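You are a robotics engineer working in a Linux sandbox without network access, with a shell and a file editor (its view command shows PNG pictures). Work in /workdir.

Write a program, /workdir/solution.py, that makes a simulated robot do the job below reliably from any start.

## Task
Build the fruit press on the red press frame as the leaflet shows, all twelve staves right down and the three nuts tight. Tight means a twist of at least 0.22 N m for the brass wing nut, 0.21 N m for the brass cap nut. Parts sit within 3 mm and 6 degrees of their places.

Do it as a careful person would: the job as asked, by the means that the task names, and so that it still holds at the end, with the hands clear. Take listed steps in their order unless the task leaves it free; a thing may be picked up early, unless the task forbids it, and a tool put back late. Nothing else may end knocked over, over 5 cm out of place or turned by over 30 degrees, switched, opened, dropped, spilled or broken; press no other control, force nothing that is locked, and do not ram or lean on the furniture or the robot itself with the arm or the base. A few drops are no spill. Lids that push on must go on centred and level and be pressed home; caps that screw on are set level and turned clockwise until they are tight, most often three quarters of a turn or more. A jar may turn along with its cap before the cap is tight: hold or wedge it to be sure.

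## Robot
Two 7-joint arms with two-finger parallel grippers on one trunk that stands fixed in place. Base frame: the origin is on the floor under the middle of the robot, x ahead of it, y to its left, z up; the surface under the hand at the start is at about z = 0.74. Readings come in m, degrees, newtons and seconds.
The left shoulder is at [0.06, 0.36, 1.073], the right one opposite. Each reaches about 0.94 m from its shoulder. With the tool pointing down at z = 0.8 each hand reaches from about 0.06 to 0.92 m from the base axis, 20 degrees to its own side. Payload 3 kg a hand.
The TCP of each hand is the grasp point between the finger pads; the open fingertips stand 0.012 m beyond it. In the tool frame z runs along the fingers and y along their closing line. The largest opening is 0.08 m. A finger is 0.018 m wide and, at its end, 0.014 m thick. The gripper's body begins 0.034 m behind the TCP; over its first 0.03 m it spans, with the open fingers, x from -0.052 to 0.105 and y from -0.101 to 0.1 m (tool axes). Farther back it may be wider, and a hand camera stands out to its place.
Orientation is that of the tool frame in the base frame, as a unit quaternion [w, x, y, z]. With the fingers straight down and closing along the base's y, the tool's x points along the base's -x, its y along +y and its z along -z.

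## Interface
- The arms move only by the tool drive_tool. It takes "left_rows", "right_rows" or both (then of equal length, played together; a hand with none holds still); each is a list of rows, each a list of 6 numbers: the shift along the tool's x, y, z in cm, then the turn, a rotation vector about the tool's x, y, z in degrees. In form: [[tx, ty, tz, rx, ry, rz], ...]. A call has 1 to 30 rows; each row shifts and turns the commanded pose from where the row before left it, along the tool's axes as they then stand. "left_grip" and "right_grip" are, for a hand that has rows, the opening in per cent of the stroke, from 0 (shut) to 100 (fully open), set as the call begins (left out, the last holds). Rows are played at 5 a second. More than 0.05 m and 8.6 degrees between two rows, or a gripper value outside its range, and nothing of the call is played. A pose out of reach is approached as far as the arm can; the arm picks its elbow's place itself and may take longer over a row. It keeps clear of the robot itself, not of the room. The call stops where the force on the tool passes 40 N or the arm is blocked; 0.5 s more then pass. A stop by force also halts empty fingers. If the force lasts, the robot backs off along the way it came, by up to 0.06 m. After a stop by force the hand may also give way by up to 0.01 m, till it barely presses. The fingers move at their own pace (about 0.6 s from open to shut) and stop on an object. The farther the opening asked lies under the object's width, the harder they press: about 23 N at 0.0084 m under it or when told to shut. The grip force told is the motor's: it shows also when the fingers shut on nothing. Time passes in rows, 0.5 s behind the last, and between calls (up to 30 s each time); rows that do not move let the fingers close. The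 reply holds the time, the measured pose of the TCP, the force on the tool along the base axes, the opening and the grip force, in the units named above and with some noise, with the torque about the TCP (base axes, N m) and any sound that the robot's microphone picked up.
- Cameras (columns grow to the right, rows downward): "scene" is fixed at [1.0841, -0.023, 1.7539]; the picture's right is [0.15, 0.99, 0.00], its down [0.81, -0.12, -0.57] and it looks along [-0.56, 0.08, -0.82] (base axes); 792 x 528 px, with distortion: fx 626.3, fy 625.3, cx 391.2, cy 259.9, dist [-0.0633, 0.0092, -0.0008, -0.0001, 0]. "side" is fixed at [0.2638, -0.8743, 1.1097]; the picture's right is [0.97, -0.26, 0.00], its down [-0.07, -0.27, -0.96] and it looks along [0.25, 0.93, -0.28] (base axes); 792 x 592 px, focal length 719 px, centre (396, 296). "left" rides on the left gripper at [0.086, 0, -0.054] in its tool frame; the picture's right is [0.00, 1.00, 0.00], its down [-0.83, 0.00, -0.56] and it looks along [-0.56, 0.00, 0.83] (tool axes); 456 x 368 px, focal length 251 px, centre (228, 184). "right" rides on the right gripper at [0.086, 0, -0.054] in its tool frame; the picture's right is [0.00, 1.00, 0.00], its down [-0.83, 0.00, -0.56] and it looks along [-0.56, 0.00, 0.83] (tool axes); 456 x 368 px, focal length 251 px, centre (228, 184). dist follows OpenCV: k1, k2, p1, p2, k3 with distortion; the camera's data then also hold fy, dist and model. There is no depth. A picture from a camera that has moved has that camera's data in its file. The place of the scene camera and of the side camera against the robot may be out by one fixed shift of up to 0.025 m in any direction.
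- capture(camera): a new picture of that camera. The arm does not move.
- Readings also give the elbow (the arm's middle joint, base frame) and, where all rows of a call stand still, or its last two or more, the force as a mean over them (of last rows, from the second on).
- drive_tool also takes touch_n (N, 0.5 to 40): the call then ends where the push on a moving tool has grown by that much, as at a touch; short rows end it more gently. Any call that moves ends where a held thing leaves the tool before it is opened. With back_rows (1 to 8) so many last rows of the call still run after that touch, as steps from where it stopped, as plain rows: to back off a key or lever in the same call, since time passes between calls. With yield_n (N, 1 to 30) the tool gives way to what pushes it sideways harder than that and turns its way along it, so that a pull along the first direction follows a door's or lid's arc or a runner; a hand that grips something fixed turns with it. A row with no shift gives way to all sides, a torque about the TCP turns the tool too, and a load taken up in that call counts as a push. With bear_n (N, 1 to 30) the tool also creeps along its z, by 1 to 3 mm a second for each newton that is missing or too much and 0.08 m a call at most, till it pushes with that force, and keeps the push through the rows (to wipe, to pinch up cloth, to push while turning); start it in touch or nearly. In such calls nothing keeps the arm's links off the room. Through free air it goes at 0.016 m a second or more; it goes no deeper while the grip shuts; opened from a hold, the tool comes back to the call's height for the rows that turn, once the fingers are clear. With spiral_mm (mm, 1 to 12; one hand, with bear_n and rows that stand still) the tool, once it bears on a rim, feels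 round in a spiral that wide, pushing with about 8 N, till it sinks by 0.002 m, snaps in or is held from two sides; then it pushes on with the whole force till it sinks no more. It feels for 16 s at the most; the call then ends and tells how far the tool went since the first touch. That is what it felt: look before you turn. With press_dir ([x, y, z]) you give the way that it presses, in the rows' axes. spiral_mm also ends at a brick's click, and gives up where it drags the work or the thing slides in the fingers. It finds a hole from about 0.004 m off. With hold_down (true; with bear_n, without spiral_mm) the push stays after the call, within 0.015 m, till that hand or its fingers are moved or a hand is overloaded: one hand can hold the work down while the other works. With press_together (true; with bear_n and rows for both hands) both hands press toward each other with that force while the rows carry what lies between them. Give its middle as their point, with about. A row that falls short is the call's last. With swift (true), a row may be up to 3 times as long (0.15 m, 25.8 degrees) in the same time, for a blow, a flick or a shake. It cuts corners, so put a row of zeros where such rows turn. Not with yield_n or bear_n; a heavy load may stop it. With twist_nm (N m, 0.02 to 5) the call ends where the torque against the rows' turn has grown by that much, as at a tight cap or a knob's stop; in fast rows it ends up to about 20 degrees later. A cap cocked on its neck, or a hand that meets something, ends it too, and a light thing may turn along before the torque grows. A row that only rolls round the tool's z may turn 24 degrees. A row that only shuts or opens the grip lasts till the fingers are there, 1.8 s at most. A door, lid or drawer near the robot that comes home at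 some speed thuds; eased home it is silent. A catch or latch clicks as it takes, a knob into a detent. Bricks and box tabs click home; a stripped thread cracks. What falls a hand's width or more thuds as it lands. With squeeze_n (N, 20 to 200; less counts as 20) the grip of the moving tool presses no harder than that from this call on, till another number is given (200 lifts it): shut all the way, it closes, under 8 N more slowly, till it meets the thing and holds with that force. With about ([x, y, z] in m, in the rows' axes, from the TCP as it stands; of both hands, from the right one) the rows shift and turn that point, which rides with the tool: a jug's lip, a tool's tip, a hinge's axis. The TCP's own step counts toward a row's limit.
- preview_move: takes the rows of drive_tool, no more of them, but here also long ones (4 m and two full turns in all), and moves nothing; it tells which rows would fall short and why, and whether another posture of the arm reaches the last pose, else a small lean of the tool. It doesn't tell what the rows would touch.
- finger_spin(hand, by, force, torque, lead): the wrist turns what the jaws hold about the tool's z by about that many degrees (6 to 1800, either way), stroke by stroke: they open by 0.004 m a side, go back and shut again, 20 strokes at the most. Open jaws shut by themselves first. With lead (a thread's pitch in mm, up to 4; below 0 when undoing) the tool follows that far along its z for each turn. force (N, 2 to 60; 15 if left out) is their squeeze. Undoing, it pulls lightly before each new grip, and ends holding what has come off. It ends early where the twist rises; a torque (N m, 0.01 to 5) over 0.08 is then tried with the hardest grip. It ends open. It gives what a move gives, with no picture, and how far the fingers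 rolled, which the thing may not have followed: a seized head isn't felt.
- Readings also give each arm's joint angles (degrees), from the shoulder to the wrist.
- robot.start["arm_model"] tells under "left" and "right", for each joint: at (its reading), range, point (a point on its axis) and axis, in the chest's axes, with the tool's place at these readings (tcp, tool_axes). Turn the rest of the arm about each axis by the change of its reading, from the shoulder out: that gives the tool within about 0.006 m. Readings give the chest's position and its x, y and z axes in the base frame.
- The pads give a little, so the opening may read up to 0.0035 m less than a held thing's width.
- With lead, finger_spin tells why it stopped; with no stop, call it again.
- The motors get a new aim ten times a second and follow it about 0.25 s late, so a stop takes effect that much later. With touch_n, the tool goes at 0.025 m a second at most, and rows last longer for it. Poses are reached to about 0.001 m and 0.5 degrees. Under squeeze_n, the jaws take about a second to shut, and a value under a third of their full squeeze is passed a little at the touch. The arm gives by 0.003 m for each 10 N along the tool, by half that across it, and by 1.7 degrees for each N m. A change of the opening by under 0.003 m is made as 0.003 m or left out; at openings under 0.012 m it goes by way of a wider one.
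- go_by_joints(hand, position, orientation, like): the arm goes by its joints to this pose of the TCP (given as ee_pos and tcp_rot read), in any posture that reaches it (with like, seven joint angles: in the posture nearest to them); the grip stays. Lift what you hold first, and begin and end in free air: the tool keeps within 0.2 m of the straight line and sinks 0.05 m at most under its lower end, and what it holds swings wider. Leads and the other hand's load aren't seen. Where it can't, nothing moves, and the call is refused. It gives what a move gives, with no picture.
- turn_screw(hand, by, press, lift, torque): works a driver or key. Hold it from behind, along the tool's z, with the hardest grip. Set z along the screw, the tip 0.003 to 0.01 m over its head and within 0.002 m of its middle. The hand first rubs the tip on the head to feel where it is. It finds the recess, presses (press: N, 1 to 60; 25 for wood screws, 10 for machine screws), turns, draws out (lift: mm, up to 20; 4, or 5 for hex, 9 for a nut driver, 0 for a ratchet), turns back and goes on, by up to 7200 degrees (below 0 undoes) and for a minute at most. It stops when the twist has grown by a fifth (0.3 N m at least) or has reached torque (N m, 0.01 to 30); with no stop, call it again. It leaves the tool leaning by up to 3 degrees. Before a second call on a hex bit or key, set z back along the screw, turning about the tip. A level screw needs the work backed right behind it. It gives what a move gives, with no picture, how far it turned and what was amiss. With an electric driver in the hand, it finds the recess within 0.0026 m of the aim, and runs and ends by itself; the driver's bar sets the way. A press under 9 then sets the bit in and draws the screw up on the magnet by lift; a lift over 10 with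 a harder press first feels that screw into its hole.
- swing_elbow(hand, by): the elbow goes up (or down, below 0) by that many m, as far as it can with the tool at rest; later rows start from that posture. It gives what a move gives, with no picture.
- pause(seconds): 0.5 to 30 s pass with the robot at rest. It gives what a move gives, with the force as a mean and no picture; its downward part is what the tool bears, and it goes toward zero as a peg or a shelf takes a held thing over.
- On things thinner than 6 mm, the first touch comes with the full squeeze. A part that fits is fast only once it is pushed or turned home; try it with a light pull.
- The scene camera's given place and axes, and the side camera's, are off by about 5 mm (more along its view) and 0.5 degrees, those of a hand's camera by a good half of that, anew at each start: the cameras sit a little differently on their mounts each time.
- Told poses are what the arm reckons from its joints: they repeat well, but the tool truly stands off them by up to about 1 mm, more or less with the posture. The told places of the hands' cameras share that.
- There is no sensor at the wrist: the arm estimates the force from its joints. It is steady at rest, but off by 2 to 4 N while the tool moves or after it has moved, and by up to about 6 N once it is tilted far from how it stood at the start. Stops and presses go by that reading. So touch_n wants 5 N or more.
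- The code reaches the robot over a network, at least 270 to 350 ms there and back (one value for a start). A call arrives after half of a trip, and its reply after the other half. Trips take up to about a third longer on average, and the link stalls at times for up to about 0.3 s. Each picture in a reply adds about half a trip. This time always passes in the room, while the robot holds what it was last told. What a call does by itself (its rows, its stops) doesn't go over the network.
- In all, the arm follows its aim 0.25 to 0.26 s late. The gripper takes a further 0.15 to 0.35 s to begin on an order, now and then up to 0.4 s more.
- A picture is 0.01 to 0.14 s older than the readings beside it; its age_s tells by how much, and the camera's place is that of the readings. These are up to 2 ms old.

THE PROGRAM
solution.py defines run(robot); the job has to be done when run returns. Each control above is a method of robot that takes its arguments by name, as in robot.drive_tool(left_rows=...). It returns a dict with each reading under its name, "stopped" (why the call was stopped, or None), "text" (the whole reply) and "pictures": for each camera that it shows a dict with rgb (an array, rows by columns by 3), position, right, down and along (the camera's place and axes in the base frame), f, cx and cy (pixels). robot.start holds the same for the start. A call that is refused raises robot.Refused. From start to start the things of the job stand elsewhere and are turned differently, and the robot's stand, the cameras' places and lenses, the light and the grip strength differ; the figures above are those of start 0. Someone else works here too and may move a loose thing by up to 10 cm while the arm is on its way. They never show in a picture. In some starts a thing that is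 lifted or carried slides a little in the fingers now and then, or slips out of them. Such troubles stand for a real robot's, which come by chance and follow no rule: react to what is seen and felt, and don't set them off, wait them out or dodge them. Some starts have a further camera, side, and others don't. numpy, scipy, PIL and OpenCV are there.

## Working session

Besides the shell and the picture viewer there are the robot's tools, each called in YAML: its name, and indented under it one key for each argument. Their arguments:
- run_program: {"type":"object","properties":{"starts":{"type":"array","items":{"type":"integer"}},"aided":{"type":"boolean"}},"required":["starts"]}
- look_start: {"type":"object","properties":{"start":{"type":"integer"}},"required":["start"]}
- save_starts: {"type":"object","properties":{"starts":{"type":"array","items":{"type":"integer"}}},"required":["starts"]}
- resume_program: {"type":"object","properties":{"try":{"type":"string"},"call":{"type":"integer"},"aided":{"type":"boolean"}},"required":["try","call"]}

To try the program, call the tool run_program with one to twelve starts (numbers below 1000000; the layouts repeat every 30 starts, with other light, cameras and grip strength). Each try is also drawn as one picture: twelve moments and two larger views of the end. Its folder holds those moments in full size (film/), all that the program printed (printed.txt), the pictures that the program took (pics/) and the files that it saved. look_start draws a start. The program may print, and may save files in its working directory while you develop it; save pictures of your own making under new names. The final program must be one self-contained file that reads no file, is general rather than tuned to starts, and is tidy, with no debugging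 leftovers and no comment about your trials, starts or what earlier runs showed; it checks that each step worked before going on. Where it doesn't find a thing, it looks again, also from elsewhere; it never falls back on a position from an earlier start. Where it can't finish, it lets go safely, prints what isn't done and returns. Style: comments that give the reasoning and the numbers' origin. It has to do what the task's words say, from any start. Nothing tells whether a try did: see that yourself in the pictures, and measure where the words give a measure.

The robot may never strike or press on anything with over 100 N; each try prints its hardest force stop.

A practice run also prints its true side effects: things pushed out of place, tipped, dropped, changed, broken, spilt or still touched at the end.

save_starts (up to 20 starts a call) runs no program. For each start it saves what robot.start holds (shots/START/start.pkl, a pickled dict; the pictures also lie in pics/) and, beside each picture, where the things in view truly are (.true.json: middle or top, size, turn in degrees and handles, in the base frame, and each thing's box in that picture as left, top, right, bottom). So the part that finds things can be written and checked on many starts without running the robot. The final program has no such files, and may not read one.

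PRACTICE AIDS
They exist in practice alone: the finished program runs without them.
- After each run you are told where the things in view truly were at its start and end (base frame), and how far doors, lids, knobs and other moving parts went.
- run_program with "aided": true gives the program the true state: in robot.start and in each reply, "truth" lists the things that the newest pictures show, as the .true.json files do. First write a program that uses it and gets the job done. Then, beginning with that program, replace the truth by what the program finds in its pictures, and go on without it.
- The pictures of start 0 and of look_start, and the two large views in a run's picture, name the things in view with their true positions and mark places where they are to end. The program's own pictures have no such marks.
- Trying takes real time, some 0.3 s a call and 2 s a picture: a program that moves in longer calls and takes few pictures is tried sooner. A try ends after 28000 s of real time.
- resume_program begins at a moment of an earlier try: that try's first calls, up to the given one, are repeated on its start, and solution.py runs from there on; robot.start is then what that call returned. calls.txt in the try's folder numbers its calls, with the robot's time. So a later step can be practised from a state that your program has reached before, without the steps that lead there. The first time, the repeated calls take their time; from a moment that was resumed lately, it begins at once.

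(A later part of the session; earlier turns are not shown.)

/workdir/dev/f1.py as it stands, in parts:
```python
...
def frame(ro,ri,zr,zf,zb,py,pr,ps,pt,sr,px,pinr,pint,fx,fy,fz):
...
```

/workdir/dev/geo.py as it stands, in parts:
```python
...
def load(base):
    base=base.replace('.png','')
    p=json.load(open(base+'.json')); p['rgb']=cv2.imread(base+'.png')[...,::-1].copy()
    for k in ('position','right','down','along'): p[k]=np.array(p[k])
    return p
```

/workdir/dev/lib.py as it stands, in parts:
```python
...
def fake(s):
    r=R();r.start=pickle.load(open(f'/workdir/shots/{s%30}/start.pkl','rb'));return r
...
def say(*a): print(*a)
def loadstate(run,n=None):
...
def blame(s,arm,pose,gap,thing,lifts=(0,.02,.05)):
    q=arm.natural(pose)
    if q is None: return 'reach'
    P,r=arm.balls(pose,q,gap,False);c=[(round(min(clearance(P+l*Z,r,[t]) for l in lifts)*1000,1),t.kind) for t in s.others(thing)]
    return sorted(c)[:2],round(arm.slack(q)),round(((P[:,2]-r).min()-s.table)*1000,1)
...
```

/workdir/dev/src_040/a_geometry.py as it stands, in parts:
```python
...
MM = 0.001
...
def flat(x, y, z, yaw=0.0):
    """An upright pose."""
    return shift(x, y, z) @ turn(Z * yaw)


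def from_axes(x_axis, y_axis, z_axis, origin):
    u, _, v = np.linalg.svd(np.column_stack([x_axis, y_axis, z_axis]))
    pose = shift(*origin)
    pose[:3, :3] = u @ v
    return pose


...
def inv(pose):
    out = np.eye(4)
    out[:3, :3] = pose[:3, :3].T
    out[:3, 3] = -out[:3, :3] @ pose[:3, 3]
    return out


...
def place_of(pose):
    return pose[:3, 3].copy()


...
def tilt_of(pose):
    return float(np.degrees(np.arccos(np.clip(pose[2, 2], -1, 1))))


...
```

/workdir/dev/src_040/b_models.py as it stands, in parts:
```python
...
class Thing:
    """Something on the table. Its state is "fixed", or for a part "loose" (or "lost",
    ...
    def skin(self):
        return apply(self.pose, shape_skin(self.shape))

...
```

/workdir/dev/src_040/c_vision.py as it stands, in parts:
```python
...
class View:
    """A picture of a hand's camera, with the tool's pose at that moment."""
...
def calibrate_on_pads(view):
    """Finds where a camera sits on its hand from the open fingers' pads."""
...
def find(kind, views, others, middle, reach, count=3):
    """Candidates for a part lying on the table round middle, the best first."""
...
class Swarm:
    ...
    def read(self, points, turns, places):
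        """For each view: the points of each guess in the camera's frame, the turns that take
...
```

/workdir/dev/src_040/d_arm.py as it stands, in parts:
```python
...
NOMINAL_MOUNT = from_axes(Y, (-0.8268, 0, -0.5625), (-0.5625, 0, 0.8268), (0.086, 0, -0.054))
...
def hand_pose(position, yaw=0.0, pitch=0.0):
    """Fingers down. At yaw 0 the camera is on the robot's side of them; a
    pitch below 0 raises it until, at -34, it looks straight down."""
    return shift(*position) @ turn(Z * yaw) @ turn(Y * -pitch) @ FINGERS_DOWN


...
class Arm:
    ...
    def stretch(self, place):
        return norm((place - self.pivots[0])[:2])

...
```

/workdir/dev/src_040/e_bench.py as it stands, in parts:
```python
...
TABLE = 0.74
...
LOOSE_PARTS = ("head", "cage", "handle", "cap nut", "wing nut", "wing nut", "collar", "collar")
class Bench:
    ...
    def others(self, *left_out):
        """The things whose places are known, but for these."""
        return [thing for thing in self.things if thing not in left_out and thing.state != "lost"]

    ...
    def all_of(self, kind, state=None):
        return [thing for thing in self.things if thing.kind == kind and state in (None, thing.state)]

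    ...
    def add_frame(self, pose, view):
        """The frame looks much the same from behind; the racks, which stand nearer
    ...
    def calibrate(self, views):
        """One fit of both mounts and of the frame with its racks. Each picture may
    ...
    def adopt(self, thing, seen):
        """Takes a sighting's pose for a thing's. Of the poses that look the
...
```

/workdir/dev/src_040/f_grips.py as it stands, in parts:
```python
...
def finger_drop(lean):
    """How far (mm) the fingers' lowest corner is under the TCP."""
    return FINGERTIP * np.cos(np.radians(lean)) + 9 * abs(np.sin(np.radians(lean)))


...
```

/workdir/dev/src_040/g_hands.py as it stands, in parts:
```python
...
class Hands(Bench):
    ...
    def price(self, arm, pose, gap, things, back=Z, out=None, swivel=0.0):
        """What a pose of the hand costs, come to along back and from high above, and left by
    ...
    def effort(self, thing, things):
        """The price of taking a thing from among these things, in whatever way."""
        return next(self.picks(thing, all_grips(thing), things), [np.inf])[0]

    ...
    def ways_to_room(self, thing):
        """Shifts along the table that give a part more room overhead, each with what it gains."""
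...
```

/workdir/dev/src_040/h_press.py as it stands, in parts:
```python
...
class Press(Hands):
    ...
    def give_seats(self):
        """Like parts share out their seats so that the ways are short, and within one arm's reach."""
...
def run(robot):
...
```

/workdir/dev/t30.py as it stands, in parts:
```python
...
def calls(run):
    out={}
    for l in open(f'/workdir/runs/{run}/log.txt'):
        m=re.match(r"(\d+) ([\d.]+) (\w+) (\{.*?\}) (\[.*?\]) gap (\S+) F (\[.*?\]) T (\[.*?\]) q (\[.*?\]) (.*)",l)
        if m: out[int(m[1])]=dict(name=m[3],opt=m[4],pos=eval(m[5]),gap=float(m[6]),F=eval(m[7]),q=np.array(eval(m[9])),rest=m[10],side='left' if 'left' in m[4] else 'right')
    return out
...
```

View /workdir/runs/040_start120/film.png

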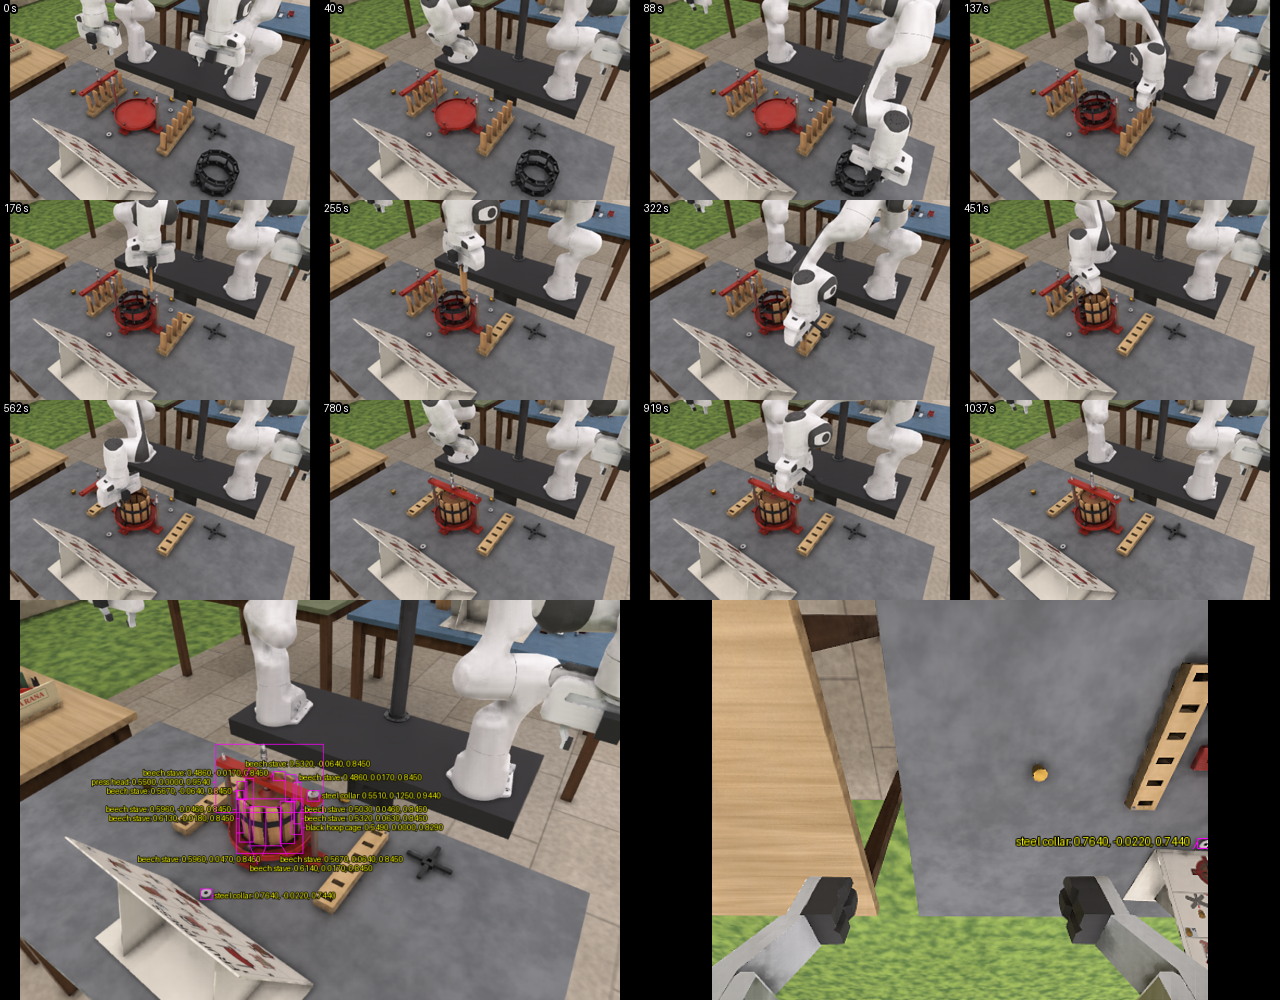

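```bash
cd /workdir && cat > dev/drops.py <<'EOF'
exec(open('/workdir/dev/lib.py').read())
import re,ast
for f in sorted(glob.glob('/workdir/runs/0[23][0-9]_start*/say.txt')):
    L=open(f).read().split('\n'); run=f.split('/')[-2]
    if run[:3] in('030','031','035','036','038') or run=='033_start65': continue
    for k,l in enumerate(L):
        m=re.match(r'\[(\d+) \d+s\] TROUBLE the (collar|wing nut|cap nut) slipped',l)
        if not m: continue
        try: s=loadstate(run,int(m[1]))
        except Exception as e: continue
        t=[t for t in s.things if t.state=='lost' and t.kind==m[2]]
        if not t: continue
        t=t[0]; mid=place_of(s.frame.pose)
        nxt=[j for j in range(k+1,len(L)) if '] pick '+m[2] in L[j] or 'not found' in L[j] or 'no hand' in L[j] or '] drag '+m[2] in L[j] or '] rake '+m[2] in L[j]]
        c=[x for x in L[k:nxt[0] if nxt else None] if '] close ' in x]
        end='NOT FOUND' if nxt and 'not found' in L[nxt[0]] else (c[-1].split('close')[1][2:48] if c else '?')
        print(run[:3],run[9:],m[2],'from',np.round((place_of(t.home)-mid)[:2]/MM),'slip at',np.round((place_of(t.pose)-mid)/MM),'->',end)
EOF
OMP_NUM_THREADS=1 python3 dev/drops.py | sort -k3,3
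```

```text
029 47 cap nut from [  28. -455.] slip at [  28. -455.   30.] ->  [ 2.9 -452.3 11.6] tilt 78 0.61/0.80
029 48 cap nut from [  44. -437.] slip at [  37. -429.   51.] ->  [ 167.2 -478.8 14.9] tilt 180 0.86/0.75
029 48 cap nut from [-136. -379.] slip at [-112. -379.  158.] ->  [-111.2 -380.5 13.1] tilt 93 0.81/0.84
032 74 cap nut from [-112. -388.] slip at [-113. -388.   38.] ->  [ -42. -428. 13.9] tilt 93 0.73/0.79
032 74 cap nut from [-201. -364.] slip at [-200. -363.   99.] ->  [-201.8 -300.4 15.2] tilt 179 0.75/0.81
033 60 cap nut from [  28. -432.] slip at [  27. -432.  112.] ->  [ 109.2 -526.1 11.7] tilt 0 0.85/0.82
034 84 cap nut from [ -97. -454.] slip at [ -99. -454.  116.] ->  [-170.2 -407.7 13.4] tilt 95 0.63/0.78
034 86 cap nut from [ -47. -447.] slip at [ -21. -200.  259.] ->  [ 145.7 -636.2 14.2] tilt 95 0.62/0.82
029 46 collar from [-162.   21.] slip at [-161.   21.   30.] ->  [-159.6 22.2 4.2] tilt 0 0.80/0.68
029 47 collar from [ 106. -135.] slip at [ -68. -377.   13.] ->  [ -59.8 -369.6 3.5] tilt 2 0.79/0.69
033 66 collar from [ 107. -124.] slip at [ 107. -125.  145.] ->  [ 75.5 -128.3 3.9] tilt 177 0.76/0.45
033 71 collar from [-122. -116.] slip at [-106. -118.  222.] ->  [ 253.1 -303.9 236.4] tilt 73 0.70/0.81
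034 78 collar from [-129.   80.] slip at [ 49. 338. 157.] ->  [ 39.4 254.2 4.7] tilt 3 0.69/0.64
034 81 collar from [ 28. 382.] slip at [ 21. 268. 318.] ->  [344. 445.9 3.6] tilt 0 0.85/0.61
037 34 collar from [ 93. -80.] slip at [  29. -529.   68.] ->  [ 153.9 -488.8 3.4] tilt 1 0.84/0.67
037 94 collar from [  30. -331.] slip at [  29. -331.  141.] ->  [ -21.6 -301.4 4.5] tilt 3 0.72/0.69
037 94 collar from [  30. -529.] slip at [  30. -530.  136.] ->  [ 0.5 79. 165.9] tilt 118 0.73/0.43
037 94 collar from [ -22. -301.] slip at [ -21. -301.   38.] ->  [ -31.9 -320.8 4.3] tilt 2 0.74/0.62
037 98 collar from [-68. 479.] slip at [-69. 480. 270.] ->  [-192.1 460. 4.1] tilt 0 0.84/0.65
029 47 wing nut from [ -87. -374.] slip at [ -77. -381.   45.] ->  [ -67.8 -406.1 7.4] tilt 91 0.63/0.82
033 60 wing nut from [ -26. -319.] slip at [ -24. -332.   52.] ->  [ -33. -280.5 7.3] tilt 120 0.70/0.80
033 70 wing nut from [-183.  -25.] slip at [ -55. -231.  216.] ->  [ -88.4 -370.3 7.5] tilt 90 0.79/0.79
033 72 wing nut from [ 85. 381.] slip at [ 85. 380.  38.] ->  [ 53.9 393.3 6.7] tilt 120 0.84/0.76
034 78 wing nut from [-206. -109.] slip at [ 35. 326. 265.] ->  [-106.2 315.9 11.8] tilt 0 0.80/0.70
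034 80 wing nut from [-125.  134.] slip at [-125.  134.  131.] ->  [-62.7 66.3 8.4] tilt 90 0.61/0.61
034 81 wing nut from [ 34. 380.] slip at [ 19. 270. 195.] ->  [ 20.2 284.6 10.9] tilt 1 0.74/0.68
034 81 wing nut from [ 36. 380.] slip at [ 14. 217. 212.] ->  [ 21. 307.3 7.8] tilt 90 0.74/0.82
034 82 wing nut from [-106. -153.] slip at [-106. -153.  183.] ->  [ -27.4 -149.8 7.4] tilt 89 0.70/0.76
037 89 wing nut from [ -82. -386.] slip at [ -82. -387.   38.] ->  [ -48.9 -389.7 7.2] tilt 90 0.75/0.80
```

View /workdir/runs/040_start119/film.png

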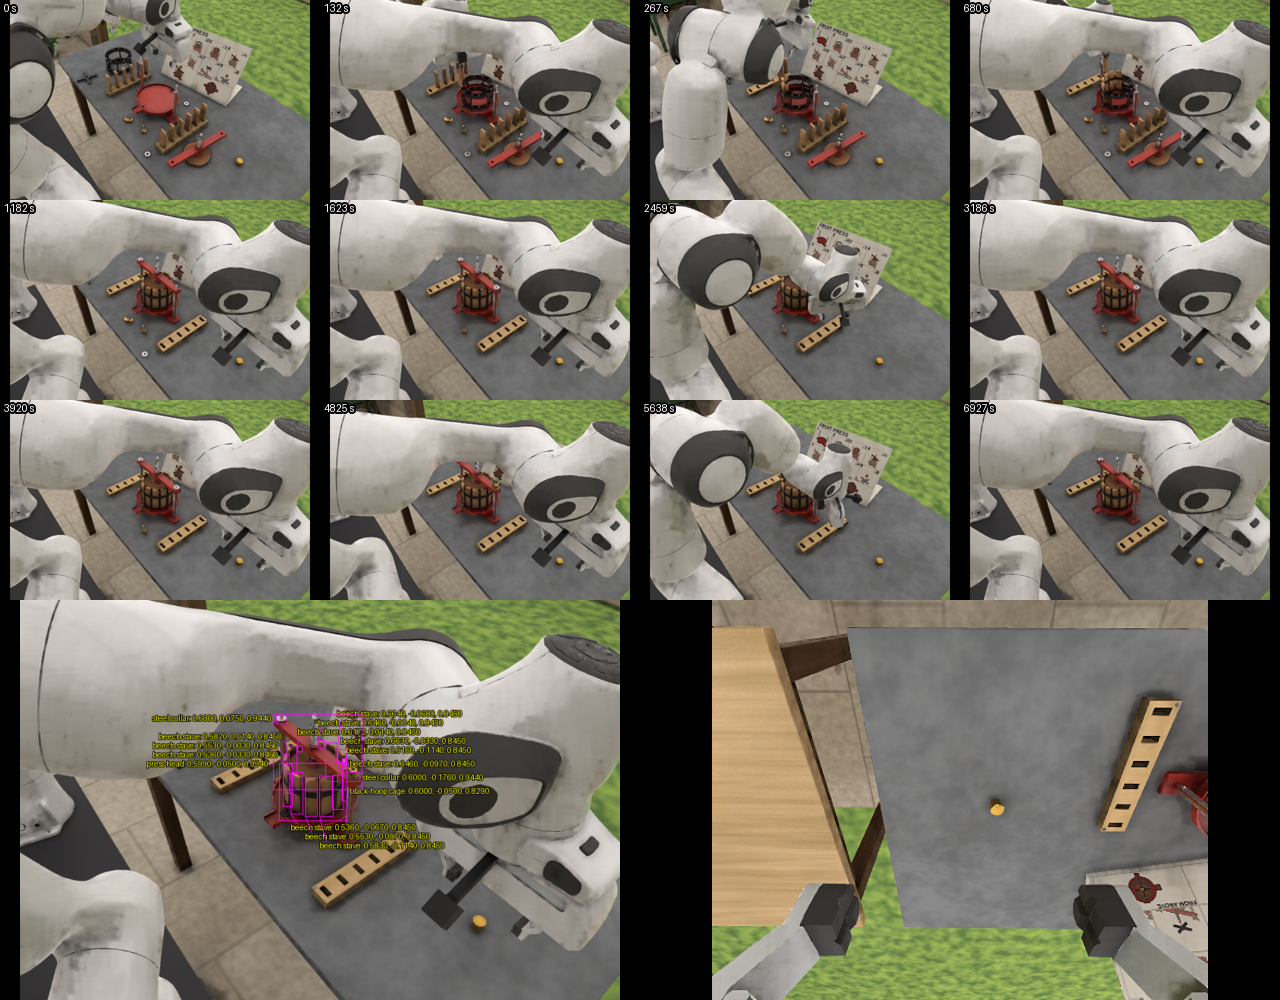

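View /workdir/runs/040_start124/film.png

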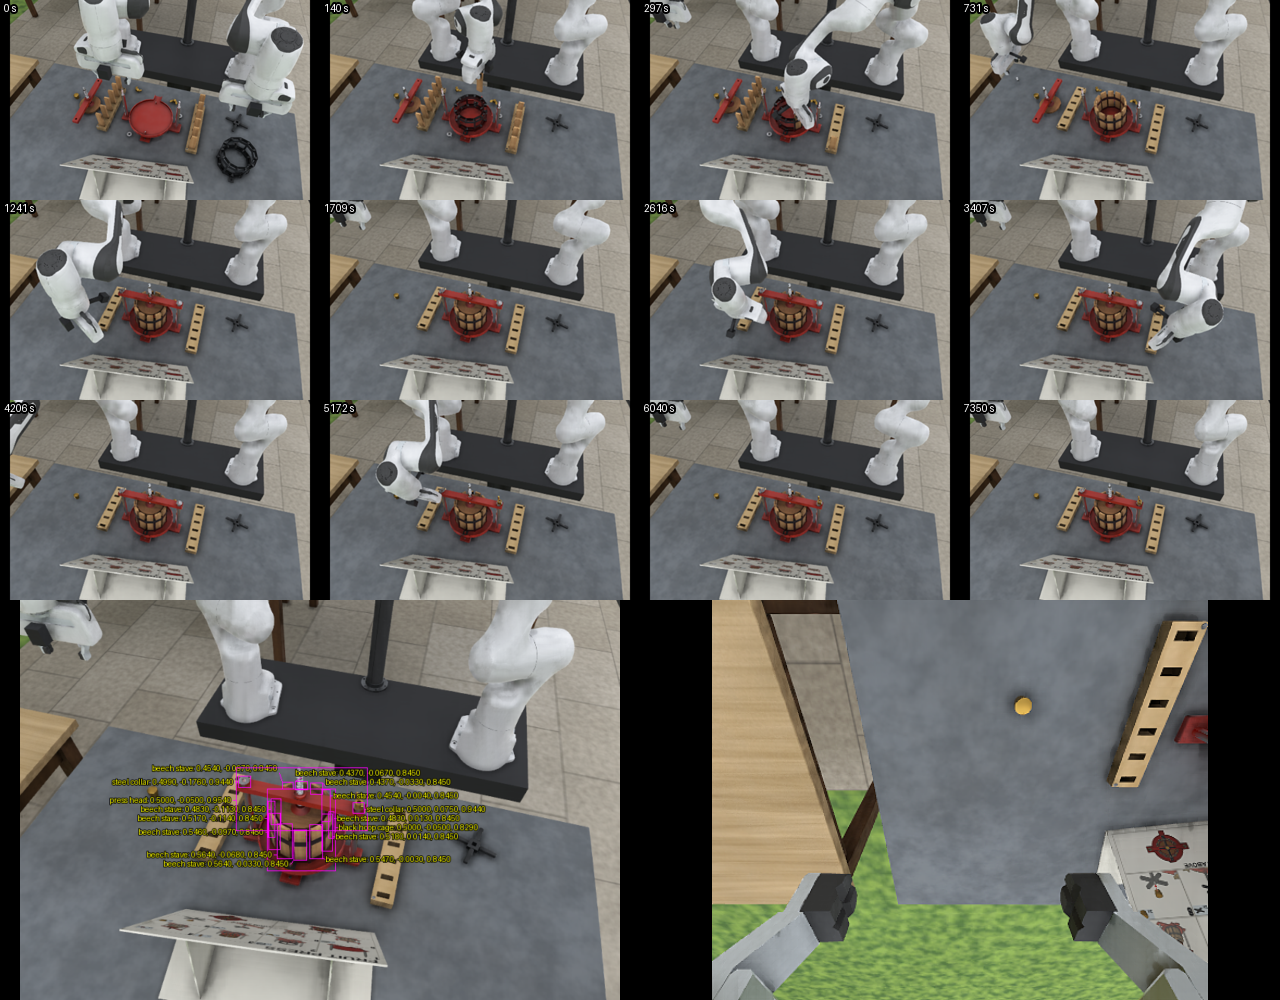

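```bash
cd /workdir && cat > dev/where.py <<'EOF'
exec(open('/workdir/dev/lib.py').read())
for run,cx,cy,lo,hi in (('040_start119',.6,-.05,1150,1640),('040_start124',.5,-.05,600,1500),('039_start107',None,None,0,0),('039_start108',None,None,0,0)):
    C=[l.split() for l in open(f'/workdir/runs/{run}/calls.txt')]; C=[c for c in C if c[0].isdigit()]
    P=sorted([(int(f.split('/')[-1].split('_')[0]),f) for f in glob.glob(f'/workdir/runs/{run}/pics/*t.json')]); P=[p for p in P if p[0]>0]
    caps=[k for k,c in enumerate(C) if c[3]=='capture']
    print(run,len(P),len(caps))
    lay=pickle.load(open('/workdir/dev/layouts.pkl','rb'))[int(run[9:])%30]; mid=[t[1] for t in lay if t[0]=='frame'][0][:3,3]
    T=[]
    for (n,f),k in zip(P,caps):
        d=json.load(open(f)); tool=from_axes(d['right'],d['down'],d['along'],d['position'])@inv(NOMINAL_MOUNT); T.append((n,f,k,tool))
    for j,(n,f,k,tool) in enumerate(T[:-1]):
        p=(place_of(tool)-mid)/MM; nxt=(place_of(T[j+1][3])-mid)/MM
        if p[2]<100 and nxt[2]>330:
            print('  pic',n,f[-9:-5],'t',C[k][1],np.round(p),'calls',[(c[3][:2],round(float(c[1])-float(b[1]),1)) for b,c in zip(C[k:T[j+1][2]],C[k+1:T[j+1][2]+1])])
EOF
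OMP_NUM_THREADS=1 python3 dev/where.py | cut -c1-260
```

```text
040_start119 823 823
  pic 479 ight t 1053.6 [-209. -200.   64.] calls [('dr', 1.8), ('dr', 2.6), ('dr', 2.1), ('dr', 1.5), ('dr', 2.1), ('dr', 2.0), ('dr', 4.0), ('go', 1.7), ('dr', 2.8), ('ca', 0.4)]
  pic 579 ight t 1293.9 [ -67. -385.   65.] calls [('dr', 2.6), ('dr', 2.5), ('dr', 2.2), ('dr', 1.5), ('dr', 3.0), ('dr', 2.2), ('dr', 2.1), ('dr', 3.1), ('dr', 2.7), ('ca', 0.3)]
040_start124 806 806
  pic 278 ight t 568.0 [ 96. -83.  66.] calls [('dr', 1.8), ('dr', 2.4), ('dr', 2.2), ('dr', 1.4), ('dr', 6.3), ('go', 2.0), ('dr', 1.5), ('dr', 2.2), ('dr', 2.0), ('dr', 2.8), ('dr', 2.4), ('ca', 0.3)]
  pic 454 left t 984.1 [-181. -128.   66.] calls [('dr', 2.7), ('dr', 2.6), ('dr', 2.2), ('dr', 1.5), ('dr', 2.1), ('dr', 2.0), ('dr', 5.0), ('sw', 1.6), ('go', 4.8), ('ca', 0.3)]
  pic 503 left t 1105.3 [-199. -127.   66.] calls [('dr', 2.6), ('dr', 2.4), ('dr', 2.2), ('dr', 1.4), ('dr', 1.8), ('dr', 2.2), ('dr', 2.0), ('dr', 6.8), ('ca', 0.3)]
  pic 1773 left t 4463.7 [ 76. 389.  70.] calls [('dr', 3.7), ('ca', 0.3)]
039_start107 818 818
  pic 391 ight t 863.6 [-70. 104.  67.] calls [('dr', 1.9), ('dr', 2.4), ('dr', 2.0), ('dr', 1.4), ('dr', 1.6), ('dr', 2.2), ('dr', 2.0), ('dr', 4.8), ('sw', 1.4), ('go', 1.9), ('dr', 2.4), ('ca', 0.3)]
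039_start108 1031 1031
  pic 341 ight t 763.4 [  76. -153.   70.] calls [('dr', 1.8), ('dr', 2.5), ('dr', 2.2), ('dr', 1.5), ('dr', 3.8), ('dr', 2.3), ('dr', 2.0), ('dr', 2.5), ('dr', 2.7), ('go', 1.8), ('ca', 0.4)]
```

```bash
cd /workdir && cat src/f_grips.py | sed -n '1,45p;80,224p'
```

```text
# --------------------------------------------------------------------------
# Where each part belongs, and the ways to hold it.
# --------------------------------------------------------------------------

HOVER = 0.05    # from this far back, the hand's camera has a grip's place in its middle


@dataclasses.dataclass
class Grip:
    """A way to hold a part: the tool's pose in the part's frame, the part's
    width there, the opening to come with, and a price (0 for the best way)."""
    pose: np.ndarray
    width: float
    opening: float
    price: float = 0.0
    slant: bool = False     # the hand comes in along its fingers, not from above
    rough: bool = False     # the part may turn as the fingers shut
    out: np.ndarray = None  # the shift that frees the part, if it can't leave as the hand came
    swivel: float = 0.0     # the upper arm's roll, to keep the wrist off a post or the bar

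    def back(self, tool):
        return -tool[:3, 2] if self.slant or abs(tool[2, 1]) > 0.1 else Z

    def fits(self, gap):
        """The pads give by up to 3.5 mm, and a part that turns may show them a narrower side."""
        return gap > self.width / 3 if self.rough else -4 * MM < gap - self.width < 2 * MM


def grips_from_above(x, z, yaws, width, opening, about=0.0, price=0.0, lean=0.0):
    """Grips at (x, 0, z) mm of a part, turned by about round its z. At yaw 0 the
    fingers close along y; a lean above 0 is away from the camera."""
    return [Grip(turn(Z * about) @ hand_pose((x * MM, 0, z * MM), yaw, -lean), width * MM, opening * MM, price)
            for yaw in yaws]


def finger_drop(lean):
    """How far (mm) the fingers' lowest corner is under the TCP."""
    return FINGERTIP * np.cos(np.radians(lean)) + 9 * abs(np.sin(np.radians(lean)))


@dataclasses.dataclass
class Part:
    """A kind of part: its seats on the frame, the turn after which it sits the same,
                    grips_from_above(0, CAP_TOP - 3, range(0, 360, 36), 27.5, 42)),
}
SMALL = ("collar", "wing nut", "cap nut")


def grip_on_wing_tips(lean, camera):
    """For a wing nut on its side, whose y is up. The hand leans toward the nut's
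    top, with its camera on that side (1) or on the other one (-1). The fingers'
    lowest corner all but touches the table, and the tips come as far inside both
    of its edges as that allows."""
    cos, sin = np.cos(np.radians(lean)), np.sin(np.radians(lean))
    along, under = -(cos * Y + sin * Z), cos * Z - sin * Y
    inside = (HUB_RADIUS - 0.3) / (cos + sin)
    place = WING_TIP_Z * Z - (FINGERTIP - inside) * along - (9 - inside) * under
    return Grip(from_axes(camera * under, np.cross(along, camera * under), along, place * MM), 0.0412, 0.054)


# At the table the hand can lean 20 degrees toward its camera and 48 away from it.
# Swung from one to the other, it raises a lying wing nut by 68 degrees. Let go on
# its foot's rim, the nut drops the last 22 by itself: it would tip back from 42.
RAISING_GRIPS = [grip_on_wing_tips(20, 1), grip_on_wing_tips(48, -1)]

# Where a large part can be pinched when it has fallen: the place, the line along which the
# fingers shut, and the width. A rod is given by its own line instead, and pinched across it.
FLATS = {"stave": [(Z * z, line, width) for z in (12, 35, 60, 85, 108) for line, width in ((X, 10), (Y, 26))],
         "cage": [(point + Z * z, unit(point), 15) for point in ring(SLOT_RADIUS, 0, 12, 15) for z in (7, 79)]}
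RODS = {"handle": [(line * far + Z * 6, line, 12.4) for line in (X, -X, Y, -Y) for far in (30, 45)],
        "head": [(Z * z, Z, 14) for z in (95, 112)]}


def pinches(thing):
    """Grips on a large part as it lies, at any lean that keeps the hand off the part. The
    place is in the pads' middle, or else 4 mm from the fingers' lowest corner."""
    matrix, grips = thing.pose[:3, :3], []
    places = [(point, matrix @ line, width) for point, line, width in FLATS.get(thing.kind, [])]
    places += [(point, np.cross(matrix @ line, Z), width) for point, line, width in RODS.get(thing.kind, [])]
    for (point, line, width), side, lean, shallow in itertools.product(
            places, (1, -1), (0, 20, -20, 36, -36, 44, -44, 50, -50, 56, -56), (False, True)):
        if norm(line) < 0.2 or abs(line[2]) > 0.7:
            continue
        line = side * unit(line)
        down = unit(line[2] * line - Z)
        sink = at_mm(z=4 - finger_drop(lean)) @ turn(Y * lean) if shallow else turn(Y * lean) @ at_mm(z=-3)
        tool = from_axes(np.cross(line, down), line, down, apply(thing.pose, point * MM)) @ sink
        opening = (width + 16) * MM
        hand = apply(tool, np.vstack([hand_skin(1), finger_skin(round(opening, 3))]))
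        if clearance(hand, 0.0, [thing], 3 * MM) > 2 * MM:
            price = 0.2 + 0.15 * shallow + abs(lean) / 300 + abs(line[2]) / 2
            grips.append(Grip(inv(thing.pose) @ tool, width * MM, opening, price, True))
    return grips


@functools.lru_cache(maxsize=8)
def rough_grips(kind, up):
    """Every other way, aslant or by the pads' corners, to get hold of a small part whose
    own direction up points upward: those where the pads meet its widest spot squarely."""
    rest = np.eye(4)
    rest[:3, :3] = Rotation.align_vectors([Z], [up])[0].as_matrix()
    outline = apply(rest, np.vstack([SHAPES[kind].points, SHAPES[kind].corners()]))
    under = np.r_[(outline.min(axis=0) + outline.max(axis=0))[:2] / 2, outline[:, 2].min()]
    rest, outline, grips = shift(*-under) @ rest, outline - under, []
    for yaw, lean, rise, ahead in itertools.product(range(0, 360, 10), (0, -10, 10, -20, 20, 34, 48), (1, 5, 12),
                                                    (0, -4, 4, -8, 8, -12, 12, -17, 17)):
        tool = turn(Z * yaw) @ hand_pose((ahead * MM, 0, (finger_drop(lean) + rise) * MM), 0, -lean)
        x, y, z = apply(inv(tool), outline).T / MM
        depth = np.minimum(8.7 - np.abs(x), np.minimum(11.0 - z, z + 5.5))      # inside the pads' outline
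        near = depth > -3
        if not near.any():
            continue
        ends = [near & (y > y[near].max() - 0.25), near & (y < y[near].min() + 0.25)]
        margin, width = min(depth[end].max() for end in ends), np.ptp(y[near])
        skew = max(max(values[a].min() - values[b].max() for a, b in (ends, ends[::-1])) for values in (x, z))
        if margin > 1.2 and skew < 0.25 * width and width > 3:
            pose = inv(rest) @ tool @ at_mm(y=(y.min() + y.max()) / 2)
            # A single wing is a poor hold: the nut twists out of it.
            price = float(0.3 + 0.8 * ramp(margin, 4, 1) + abs(lean) / 200 + ramp(skew, 0, 0.5 * width) + 1.5 * (width < 12))
            grips += [Grip(pose, width * MM, (np.ptp(y) + 6) * MM, price + 0.1 * slant, slant, True)
                      for slant in ((False, True) if lean > 10 else (False,))]
    return grips


def fingertips_on(thing):
    """The ways to bring the shut fingers' tips to 2 mm over a part's top, or anywhere along a stave."""
    skin, grips = thing.skin, []
    points = apply(thing.pose, np.outer((8, 34, 60, 86, 112), Z * MM)) if thing.kind == "stave" else [thing.middle]
    for point, yaw, lean in itertools.product(points, range(0, 360, 30), (0, 20, -20, 34, 48)):
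        apart = np.linalg.norm((skin - point)[:, :2], axis=1)
        top = skin[apart < apart.min() + 0.012, 2].max()
        tool = hand_pose((*point[:2], top + (finger_drop(lean) + 2) * MM), yaw, -lean)
        grips.append(Grip(inv(thing.pose) @ tool, 0.0, 0.0, abs(lean) / 200 + 3 * norm(point - thing.middle), lean > 20))
    return grips


# Held by the end of its -x arm, the cross handle is a rake that reaches 108 mm beyond the fingers.
RAKE_GRIPS = [grip for yaw, lean in ((0, 0), (0, -20), (180, 20), (180, 40)) for grip in grips_from_above(
    -48, finger_drop(lean) + 1, (yaw,), 12.4, 28, price=abs(lean) / 100, lean=lean)]


def rakings(thing, way, table):
    """Yields (price, pose) for the handle with the side of its x arm 4 mm behind a part that is to go
    along way. The arm lies level, to get under the tray, or dips, to get in over a rack; it is just
    over the table or over the frame's foot. The further its tip is past the part, the surer the push."""
    along, skin = unit(way), thing.skin
    place = thing.middle + along * (((skin - thing.middle) @ along).min() - 0.010)
    for side, dip, past, rise in itertools.product((90, -90), (0, 20, 35), (30, 15, 3, -6), (2, 11)):
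        pose = turn(Z * (np.degrees(np.arctan2(way[1], way[0])) + side)) @ turn(Y * dip) @ at_mm(past - 60, 0, -6)
        height = rise * MM - Thing("handle", pose).skin[:, 2].min()
        if height < 0.8 * (skin[:, 2].max() - table) + 0.005:      # any higher, it would ride over the part
            yield ((30 - past) / 30) ** 2 + height / 0.015, shift(*place[:2], table + height) @ pose


def all_grips(thing):
    """Every way to get hold of a part as it lies."""
    grips = RAISING_GRIPS if thing.on_its_side else PARTS[thing.kind].grips
    return grips + (rough_grips(thing.kind, tuple(np.round(thing.pose[2, :3], 2))) if thing.kind in SMALL else pinches(thing))


@functools.cache
def hand_drops():
    """For each lean of the hand: the lean, the way up in the tool's frame, and how high the TCP
    has to be so that the fingers clear the table by 1 mm and the rest of the hand by 4."""
    leans = np.arange(-54, 55, 2)
    ups = np.array([hand_pose(Z, 0, -lean)[2, :3] for lean in leans])
    return leans, ups, np.maximum((finger_drop(leans) + 1) * MM, 4 * MM - (hand_skin(1) @ ups.T).min(axis=0))


def landing(kind, hold):
    """How a part in the hand is best put on the table at the origin: the price of what then
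    remains to be done (0 once it will stand, 1 for each further swing), and its pose.
    A stave stands only if it is plumb; the other parts right themselves from 22 degrees."""
    leans, ups, drops = hand_drops()
    heights = apply(hold, shape_skin(SHAPES[kind])) @ ups.T
    aloft = np.maximum(0, drops + heights.min(axis=0))
    tilts = np.degrees(np.arccos(np.clip(ups @ hold[:3, 2], -1, 1)))
    tilts = np.minimum(tilts, 180 - tilts) if kind in REVERSIBLE else tilts
    prices = np.where(tilts < (3 if kind == "stave" else 23), tilts / (130 if kind in SMALL else 30),
                      0.8 + (tilts > 115) + np.abs(tilts - 90) / 150 + np.ptp(heights, axis=0) / 0.3 * (kind == "cage"))
    best = np.argmin(prices + np.abs(leans) / 110 * (prices < 0.8) + np.abs(leans) / 300 * (prices >= 0.8)
                     + aloft / 0.01 + 9 * (aloft > 0.005))
    pose = hand_pose(Z, 0, -leans[best]) @ hold
    if tilts[best] < 3:
        up = np.sign(pose[2, 2]) * pose[:3, 2]
        pose = turn(np.degrees(np.cross(up, Z))) @ pose
    put = Thing(kind, pose)
    return prices[best] + aloft[best] / 0.01, shift(*-put.middle[:2], aloft[best] - put.skin[:, 2].min()) @ pose
```

```bash
cd /workdir && cat > dev/recon.py <<'EOF'
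exec(open('/workdir/dev/lib.py').read())
from PIL import Image
def recon(run):
    s=Press(fake(int(run[9:])))
    P=sorted([(int(f.split('/')[-1].split('_')[0]),f) for f in glob.glob(f'/workdir/runs/{run}/pics/*t.png')]); P=dict(p for p in P if p[0]>0)
    def pic(n):
        f=P[n]; d=json.load(open(f[:-3]+'json')); d['rgb']=np.array(Image.open(f).convert('RGB'))
        a=s.arms['right' in f.split('/')[-1]]; old=a.pose; a.pose=from_axes(d['right'],d['down'],d['along'],d['position'])@inv(NOMINAL_MOUNT); a.gap=0.0799
        v=View(d,a); a.pose=old; return v
    V=[pic(n) for n in list(P)[:10]]
    for v in (V[0],V[5]): calibrate_on_pads(v)
    f=find("frame",[V[0]],s.things,np.array([0.55,0,TABLE]),0.45,1); s.add_frame(f[0].pose,V[0]); s.calibrate(V)
    middle=place_of(s.frame.pose)
    for l in find("leaflet",V,s.others(),middle+0.3*X,0.25,1): s.things.append(Thing("leaflet",l.pose,"fixed"))
    for kind in LOOSE_PARTS:
        found=find(kind,V,s.others(),middle,0.75,1 if kind in("head","cage") else 3); s.things.append(Thing(kind,s.frame.pose,"lost")); s.adopt(s.things[-1],found[0])
    s.give_seats()
    return s,pic,P
EOF
cat > dev/t120.py <<'EOF'
exec(open('/workdir/dev/recon.py').read())
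s,pic,P=recon('040_start120'); mid=place_of(s.frame.pose)
for n in P:
    if 225<n<350: print(n,P[n][-9:-4],np.round((place_of(pic(n).tool)-mid)/MM),round(180-tilt_of(pic(n).tool)),end=' | ')
print()
for t in s.things:
    if t.kind in('cage','stave','head'): t.pose,t.state=t.seat,'built in'
    else: print(t.kind,np.round((t.middle-mid)/MM),t.seat is not None and np.round((place_of(t.seat)-mid)/MM))
pickle.dump([(t.kind,t.pose,t.state,t.seat) for t in s.things],open('/tmp/s120.pkl','wb'))
EOF
OMP_NUM_THREADS=1 python3 dev/t120.py; sed -n 225,306p runs/040_start120/calls.txt | awk '{printf "%s:%s:%s ", $1,$2, substr($4,1,3)}'
```

```text
front 1.62 1.36 0
calibrated [550.065  -0.465 740.517] -0.13 0.86 10
227 right [-18. -63. 206.] 0 | 230 right [  -3. -215.  165.] 0 | 238 right [ 21. -78. 269.] 1 | 243 right [ 15. -64. 206.] 0 | 246 right [  43. -215.  165.] 1 | 255 right [ 56. -56. 269.] 0 | 261 right [ 46. -45. 206.] 0 | 265 right [  89. -216.  166.] 0 | 272 right [ 78. -21. 270.] 0 | 278 right [ 61. -18. 206.] 1 | 281 right [ -91. -330.  186.] 0 | 289 right [ -1.   0. 336.] 0 | 294 right [ -2.  -0. 327.] 0 | 298 right [146. -45.  65.] 20 | 311 _left [-14. 398. 381.] 25 | 314 _left [-61.  -2. 353.] 25 | 316 _left [-106.  104.  317.] 0 | 319 _left [ 18. 121. 329.] 5 | 324 right [ -19. -399.  376.] 25 | 327 right [-63.   1. 344.] 25 | 329 right [-106. -105.  311.] 0 | 331 right [  21. -121.  322.] 5 | 334 right [191. -61. 143.] 0 | 339 right [190.  16. 143.] 0 | 343 right [213. -22. 249.] 25 | 
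pedestal [-490.  360.  197.] False
pedestal [-490. -360.  197.] False
frame [-12.   0. 108.] False
rack [-25. 215.  11.] False
rack [ -26. -215.   12.] False
leaflet [328.  76. 132.] False
handle [-135.  357.    6.] [ -1.   1. 264.]
cap nut [  27. -432.   12.] [ -2.   1. 276.]
wing nut [-225.   70.    8.] [ -1. 125. 207.]
wing nut [-164. -127.    9.] [  -1. -125.  208.]
collar [147. -48.   4.] [  -1. -125.  200.]
collar [-149.  109.    4.] [ -1. 125. 199.]
225:538.2:dri 226:538.5:cap 227:540.4:dri 228:542.9:dri 229:545.1:dri 230:546.7:dri 231:550.8:dri 232:552.4:dri 233:552.7:cap 234:555.5:dri 235:562.1:dri 236:564.2:dri 237:566.2:dri 238:566.5:cap 239:574.8:dri 240:576.6:dri 241:576.9:cap 242:578.9:dri 243:581.5:dri 244:583.8:dri 245:585.2:dri 246:590.6:dri 247:592.2:dri 248:592.5:cap 249:595.0:dri 250:599.1:dri 251:601.3:dri 252:603.3:dri 253:603.6:cap 254:614.1:dri 255:616.2:go_ 256:619.4:dri 257:619.7:cap 258:621.7:dri 259:624.4:dri 260:626.4:dri 261:628.6:dri 262:630.9:dri 263:633.1:dri 264:635.1:dri 265:640.5:dri 266:642.3:go_ 267:643.7:dri 268:646.2:dri 269:646.5:cap 270:650.0:dri 271:652.0:go_ 272:652.4:cap 273:655.2:dri 274:655.5:cap 275:658.4:dri 276:658.7:cap 277:662.8:dri 278:664.2:swi 279:665.7:go_ 280:668.1:dri 281:668.5:cap 282:671.9:dri 283:674.0:go_ 284:674.3:cap 285:677.1:dri 286:677.5:cap 287:680.3:dri 288:680.6:cap 289:690.8:dri 290:692.4:dri 291:692.7:cap 292:697.9:dri 293:699.6:go_ 294:701.0:dri 295:701.4:cap 296:708.6:dri 297:710.0:dri 298:712.0:go_ 299:712.3:cap 300:740.1:dri 301:742.1:dri 302:748.1:dri 303:749.6:go_ 304:751.0:dri 305:753.5:dri 306:753.8:cap 
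```

```bash
cd /workdir && cat > dev/t120b.py <<'EOF'
exec(open('/workdir/dev/lib.py').read())
s=Press(fake(120)); s.things=[]
for k,p,st,seat in pickle.load(open('/tmp/s120.pkl','rb')):
    t=Thing(k,p,st); t.seat=seat; s.things.append(t)
s.frame=s.things[2]; s.table=s.frame.pose[2,3]; mid=place_of(s.frame.pose); s.active=s.arms[1]
c=s.all_of('collar')[0]; c.pose=flat(0.764,-0.022,s.table,0)
if __name__=='__main__':
    t0=time.time(); print('effort',s.effort(c,s.others(c)),time.time()-t0)
    for arm in s.arms:
        print(arm.side,'stretch',arm.stretch(c.middle))
        for lean in (0,10,20,34,48,-10,-20):
            out=[]
            for yaw in range(-180,180,30):
                tool=hand_pose(c.middle*(1,1,0)+Z*(s.table+(finger_drop(lean)+1)*MM),yaw,-lean)
                b=blame(s,arm,tool,0.036,c)
                out.append(f'{yaw}:'+('-' if b=='reach' else f'{b[0][0][0]}{b[0][0][1][:3]}/s{b[1]}/{s.price(arm,tool,0.036,s.others(c)):.1f}'))
            print(' lean',lean,' '.join(out))
    print('leaflet',np.round((s.all_of('leaflet')[0].skin.min(axis=0)-mid)/MM),np.round((s.all_of('leaflet')[0].skin.max(axis=0)-mid)/MM))
    print([(round(g,3),np.round(w/MM)) for g,w in s.ways_to_room(c)])
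EOF
OMP_NUM_THREADS=1 python3 dev/t120b.py; grep -n "def leaflet_shape" -A16 src/b_models.py; grep -n "leaflet" src/b_models.py
```

```text
effort inf 13.90821385383606
left stretch 0.8009331217528034
 lean 0 -180:- -150:- -120:- -90:- -60:- -30:- 0:- 30:- 60:- 90:- 120:- 150:-
 lean 10 -180:-54.6hea/s21/inf -150:-43.3hea/s13/inf -120:- -90:- -60:- -30:- 0:- 30:- 60:- 90:-19.1hea/s11/inf 120:- 150:-49.5hea/s23/inf
 lean 20 -180:-45.8sta/s32/inf -150:-40.1hea/s21/inf -120:- -90:- -60:- -30:- 0:- 30:- 60:- 90:-9.7sta/s20/inf 120:- 150:-44.8sta/s23/inf
 lean 34 -180:-59.1sta/s38/inf -150:-56.3hea/s26/inf -120:- -90:- -60:- -30:- 0:- 30:- 60:- 90:-1.5lea/s24/inf 120:-34.6sta/s18/inf 150:-
 lean 48 -180:-49.4sta/s36/inf -150:-60.9hea/s27/inf -120:- -90:- -60:- -30:- 0:- 30:- 60:- 90:-1.5lea/s25/inf 120:-37.3sta/s36/inf 150:-
 lean -10 -180:- -150:- -120:- -90:-19.2hea/s12/inf -60:-35.9hea/s21/inf -30:-50.4hea/s24/inf 0:-50.7hea/s21/inf 30:-40.7hea/s13/inf 60:- 90:- 120:- 150:-
 lean -20 -180:- -150:- -120:- -90:-9.1sta/s20/inf -60:-39.0hea/s32/inf -30:-45.8sta/s36/inf 0:-46.6sta/s33/inf 30:-40.4sta/s22/inf 60:- 90:- 120:- 150:-
right stretch 0.7811388653415023
 lean 0 -180:-21.3hea/s16/inf -150:-20.8hea/s16/inf -120:- -90:-20.9hea/s6/inf -60:-20.9hea/s16/inf -30:-20.8hea/s16/inf 0:-20.9hea/s16/inf 30:-21.0hea/s16/inf 60:-21.1hea/s16/inf 90:-21.1hea/s16/inf 120:-21.2hea/s16/inf 150:-21.2hea/s16/inf
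 lean 10 -180:-24.2sta/s32/inf -150:-26.5hea/s22/inf -120:- -90:-12.4hea/s15/inf -60:-1.5lea/s13/inf -30:- 0:- 30:- 60:- 90:- 120:-40.5hea/s17/inf 150:-33.3hea/s26/inf
 lean 20 -180:-45.1sta/s40/inf -150:-43.0sta/s16/inf -120:- -90:-1.5lea/s26/inf -60:-1.5lea/s7/inf -30:- 0:- 30:- 60:- 90:- 120:-54.4hea/s16/inf 150:-36.9sta/s32/inf
 lean 34 -180:-43.9hea/s41/inf -150:- -120:-24.1sta/s25/inf -90:-1.5lea/s31/inf -60:- -30:- 0:- 30:- 60:- 90:- 120:-51.5sta/s11/inf 150:-54.3hea/s36/inf
 lean 48 -180:-49.4sta/s40/inf -150:- -120:-14.9sta/s41/inf -90:-1.5lea/s31/inf -60:- -30:- 0:- 30:- 60:- 90:- 120:- 150:-55.8hea/s36/inf
 lean -10 -180:- -150:- -120:- -90:- -60:-41.0hea/s17/inf -30:-38.2hea/s27/inf 0:-29.2hea/s32/inf 30:-22.8sta/s33/inf 60:-17.3hea/s31/inf 90:-13.3hea/s24/inf 120:-1.5lea/s13/inf 150:-
 lean -20 -180:- -150:- -120:- -90:- -60:-53.7hea/s16/inf -30:-37.2sta/s33/inf 0:-47.2sta/s40/inf 30:-44.7sta/s41/inf 60:-26.2sta/s39/inf 90:-1.5lea/s29/inf 120:-1.5lea/s7/inf 150:-
leaflet [ 232. -140.   -1.] [423. 290. 266.]
[(np.float64(0.007), array([-36., 135.,   0.])), (np.float64(0.004), array([-28.,  28.,   0.])), (np.float64(0.004), array([-35.,  20.,   0.])), (np.float64(0.005), array([-35., -20.,   0.])), (np.float64(0.005), array([-28., -28.,   0.])), (np.float64(0.006), array([-50., -87.,   0.])), (np.float64(0.008), array([ -36., -135.,    0.]))]
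169:def leaflet_shape():
170-    """The board: its foot edge lies along y, and it leans back toward x."""
171-    shape = Shape(8.0, "white red wood black")
172-    shape.box((0.0, 3.0), both(210.0), (0.0, 305.0), turn(Y * 30), "")
173-    corners = [(0, -210, 0), (0, 210, 0), (0, 210, 305), (0, -210, 305)]
174-    for a, b in zip(corners, corners[1:] + corners[:1]):
175-        shape.line(a, b, turn(Y * 30))
176-    shape.box((0.0, 160.0), both(210.0), (0.0, 3.0), edges="")
177-    return shape
178-
179-
180-def surround_shape():
181-    """Whatever shows beyond the table's top, from the frame's foot, and 20 mm of that top."""
182-    shape = Shape(8.0)
183-    for x, y in (((-2000, -240), both(2000)), ((430, 2000), both(2000)), (both(500), (700, 2000)), (both(500), (-2000, -700))):
184-        shape.box(x, y, (-1.0, 0.0), edges="")
185-    return shape
169:def leaflet_shape():
260:SHAPES = {"frame": frame_shape(), "rack": rack_shape(), "leaflet": leaflet_shape(),
```

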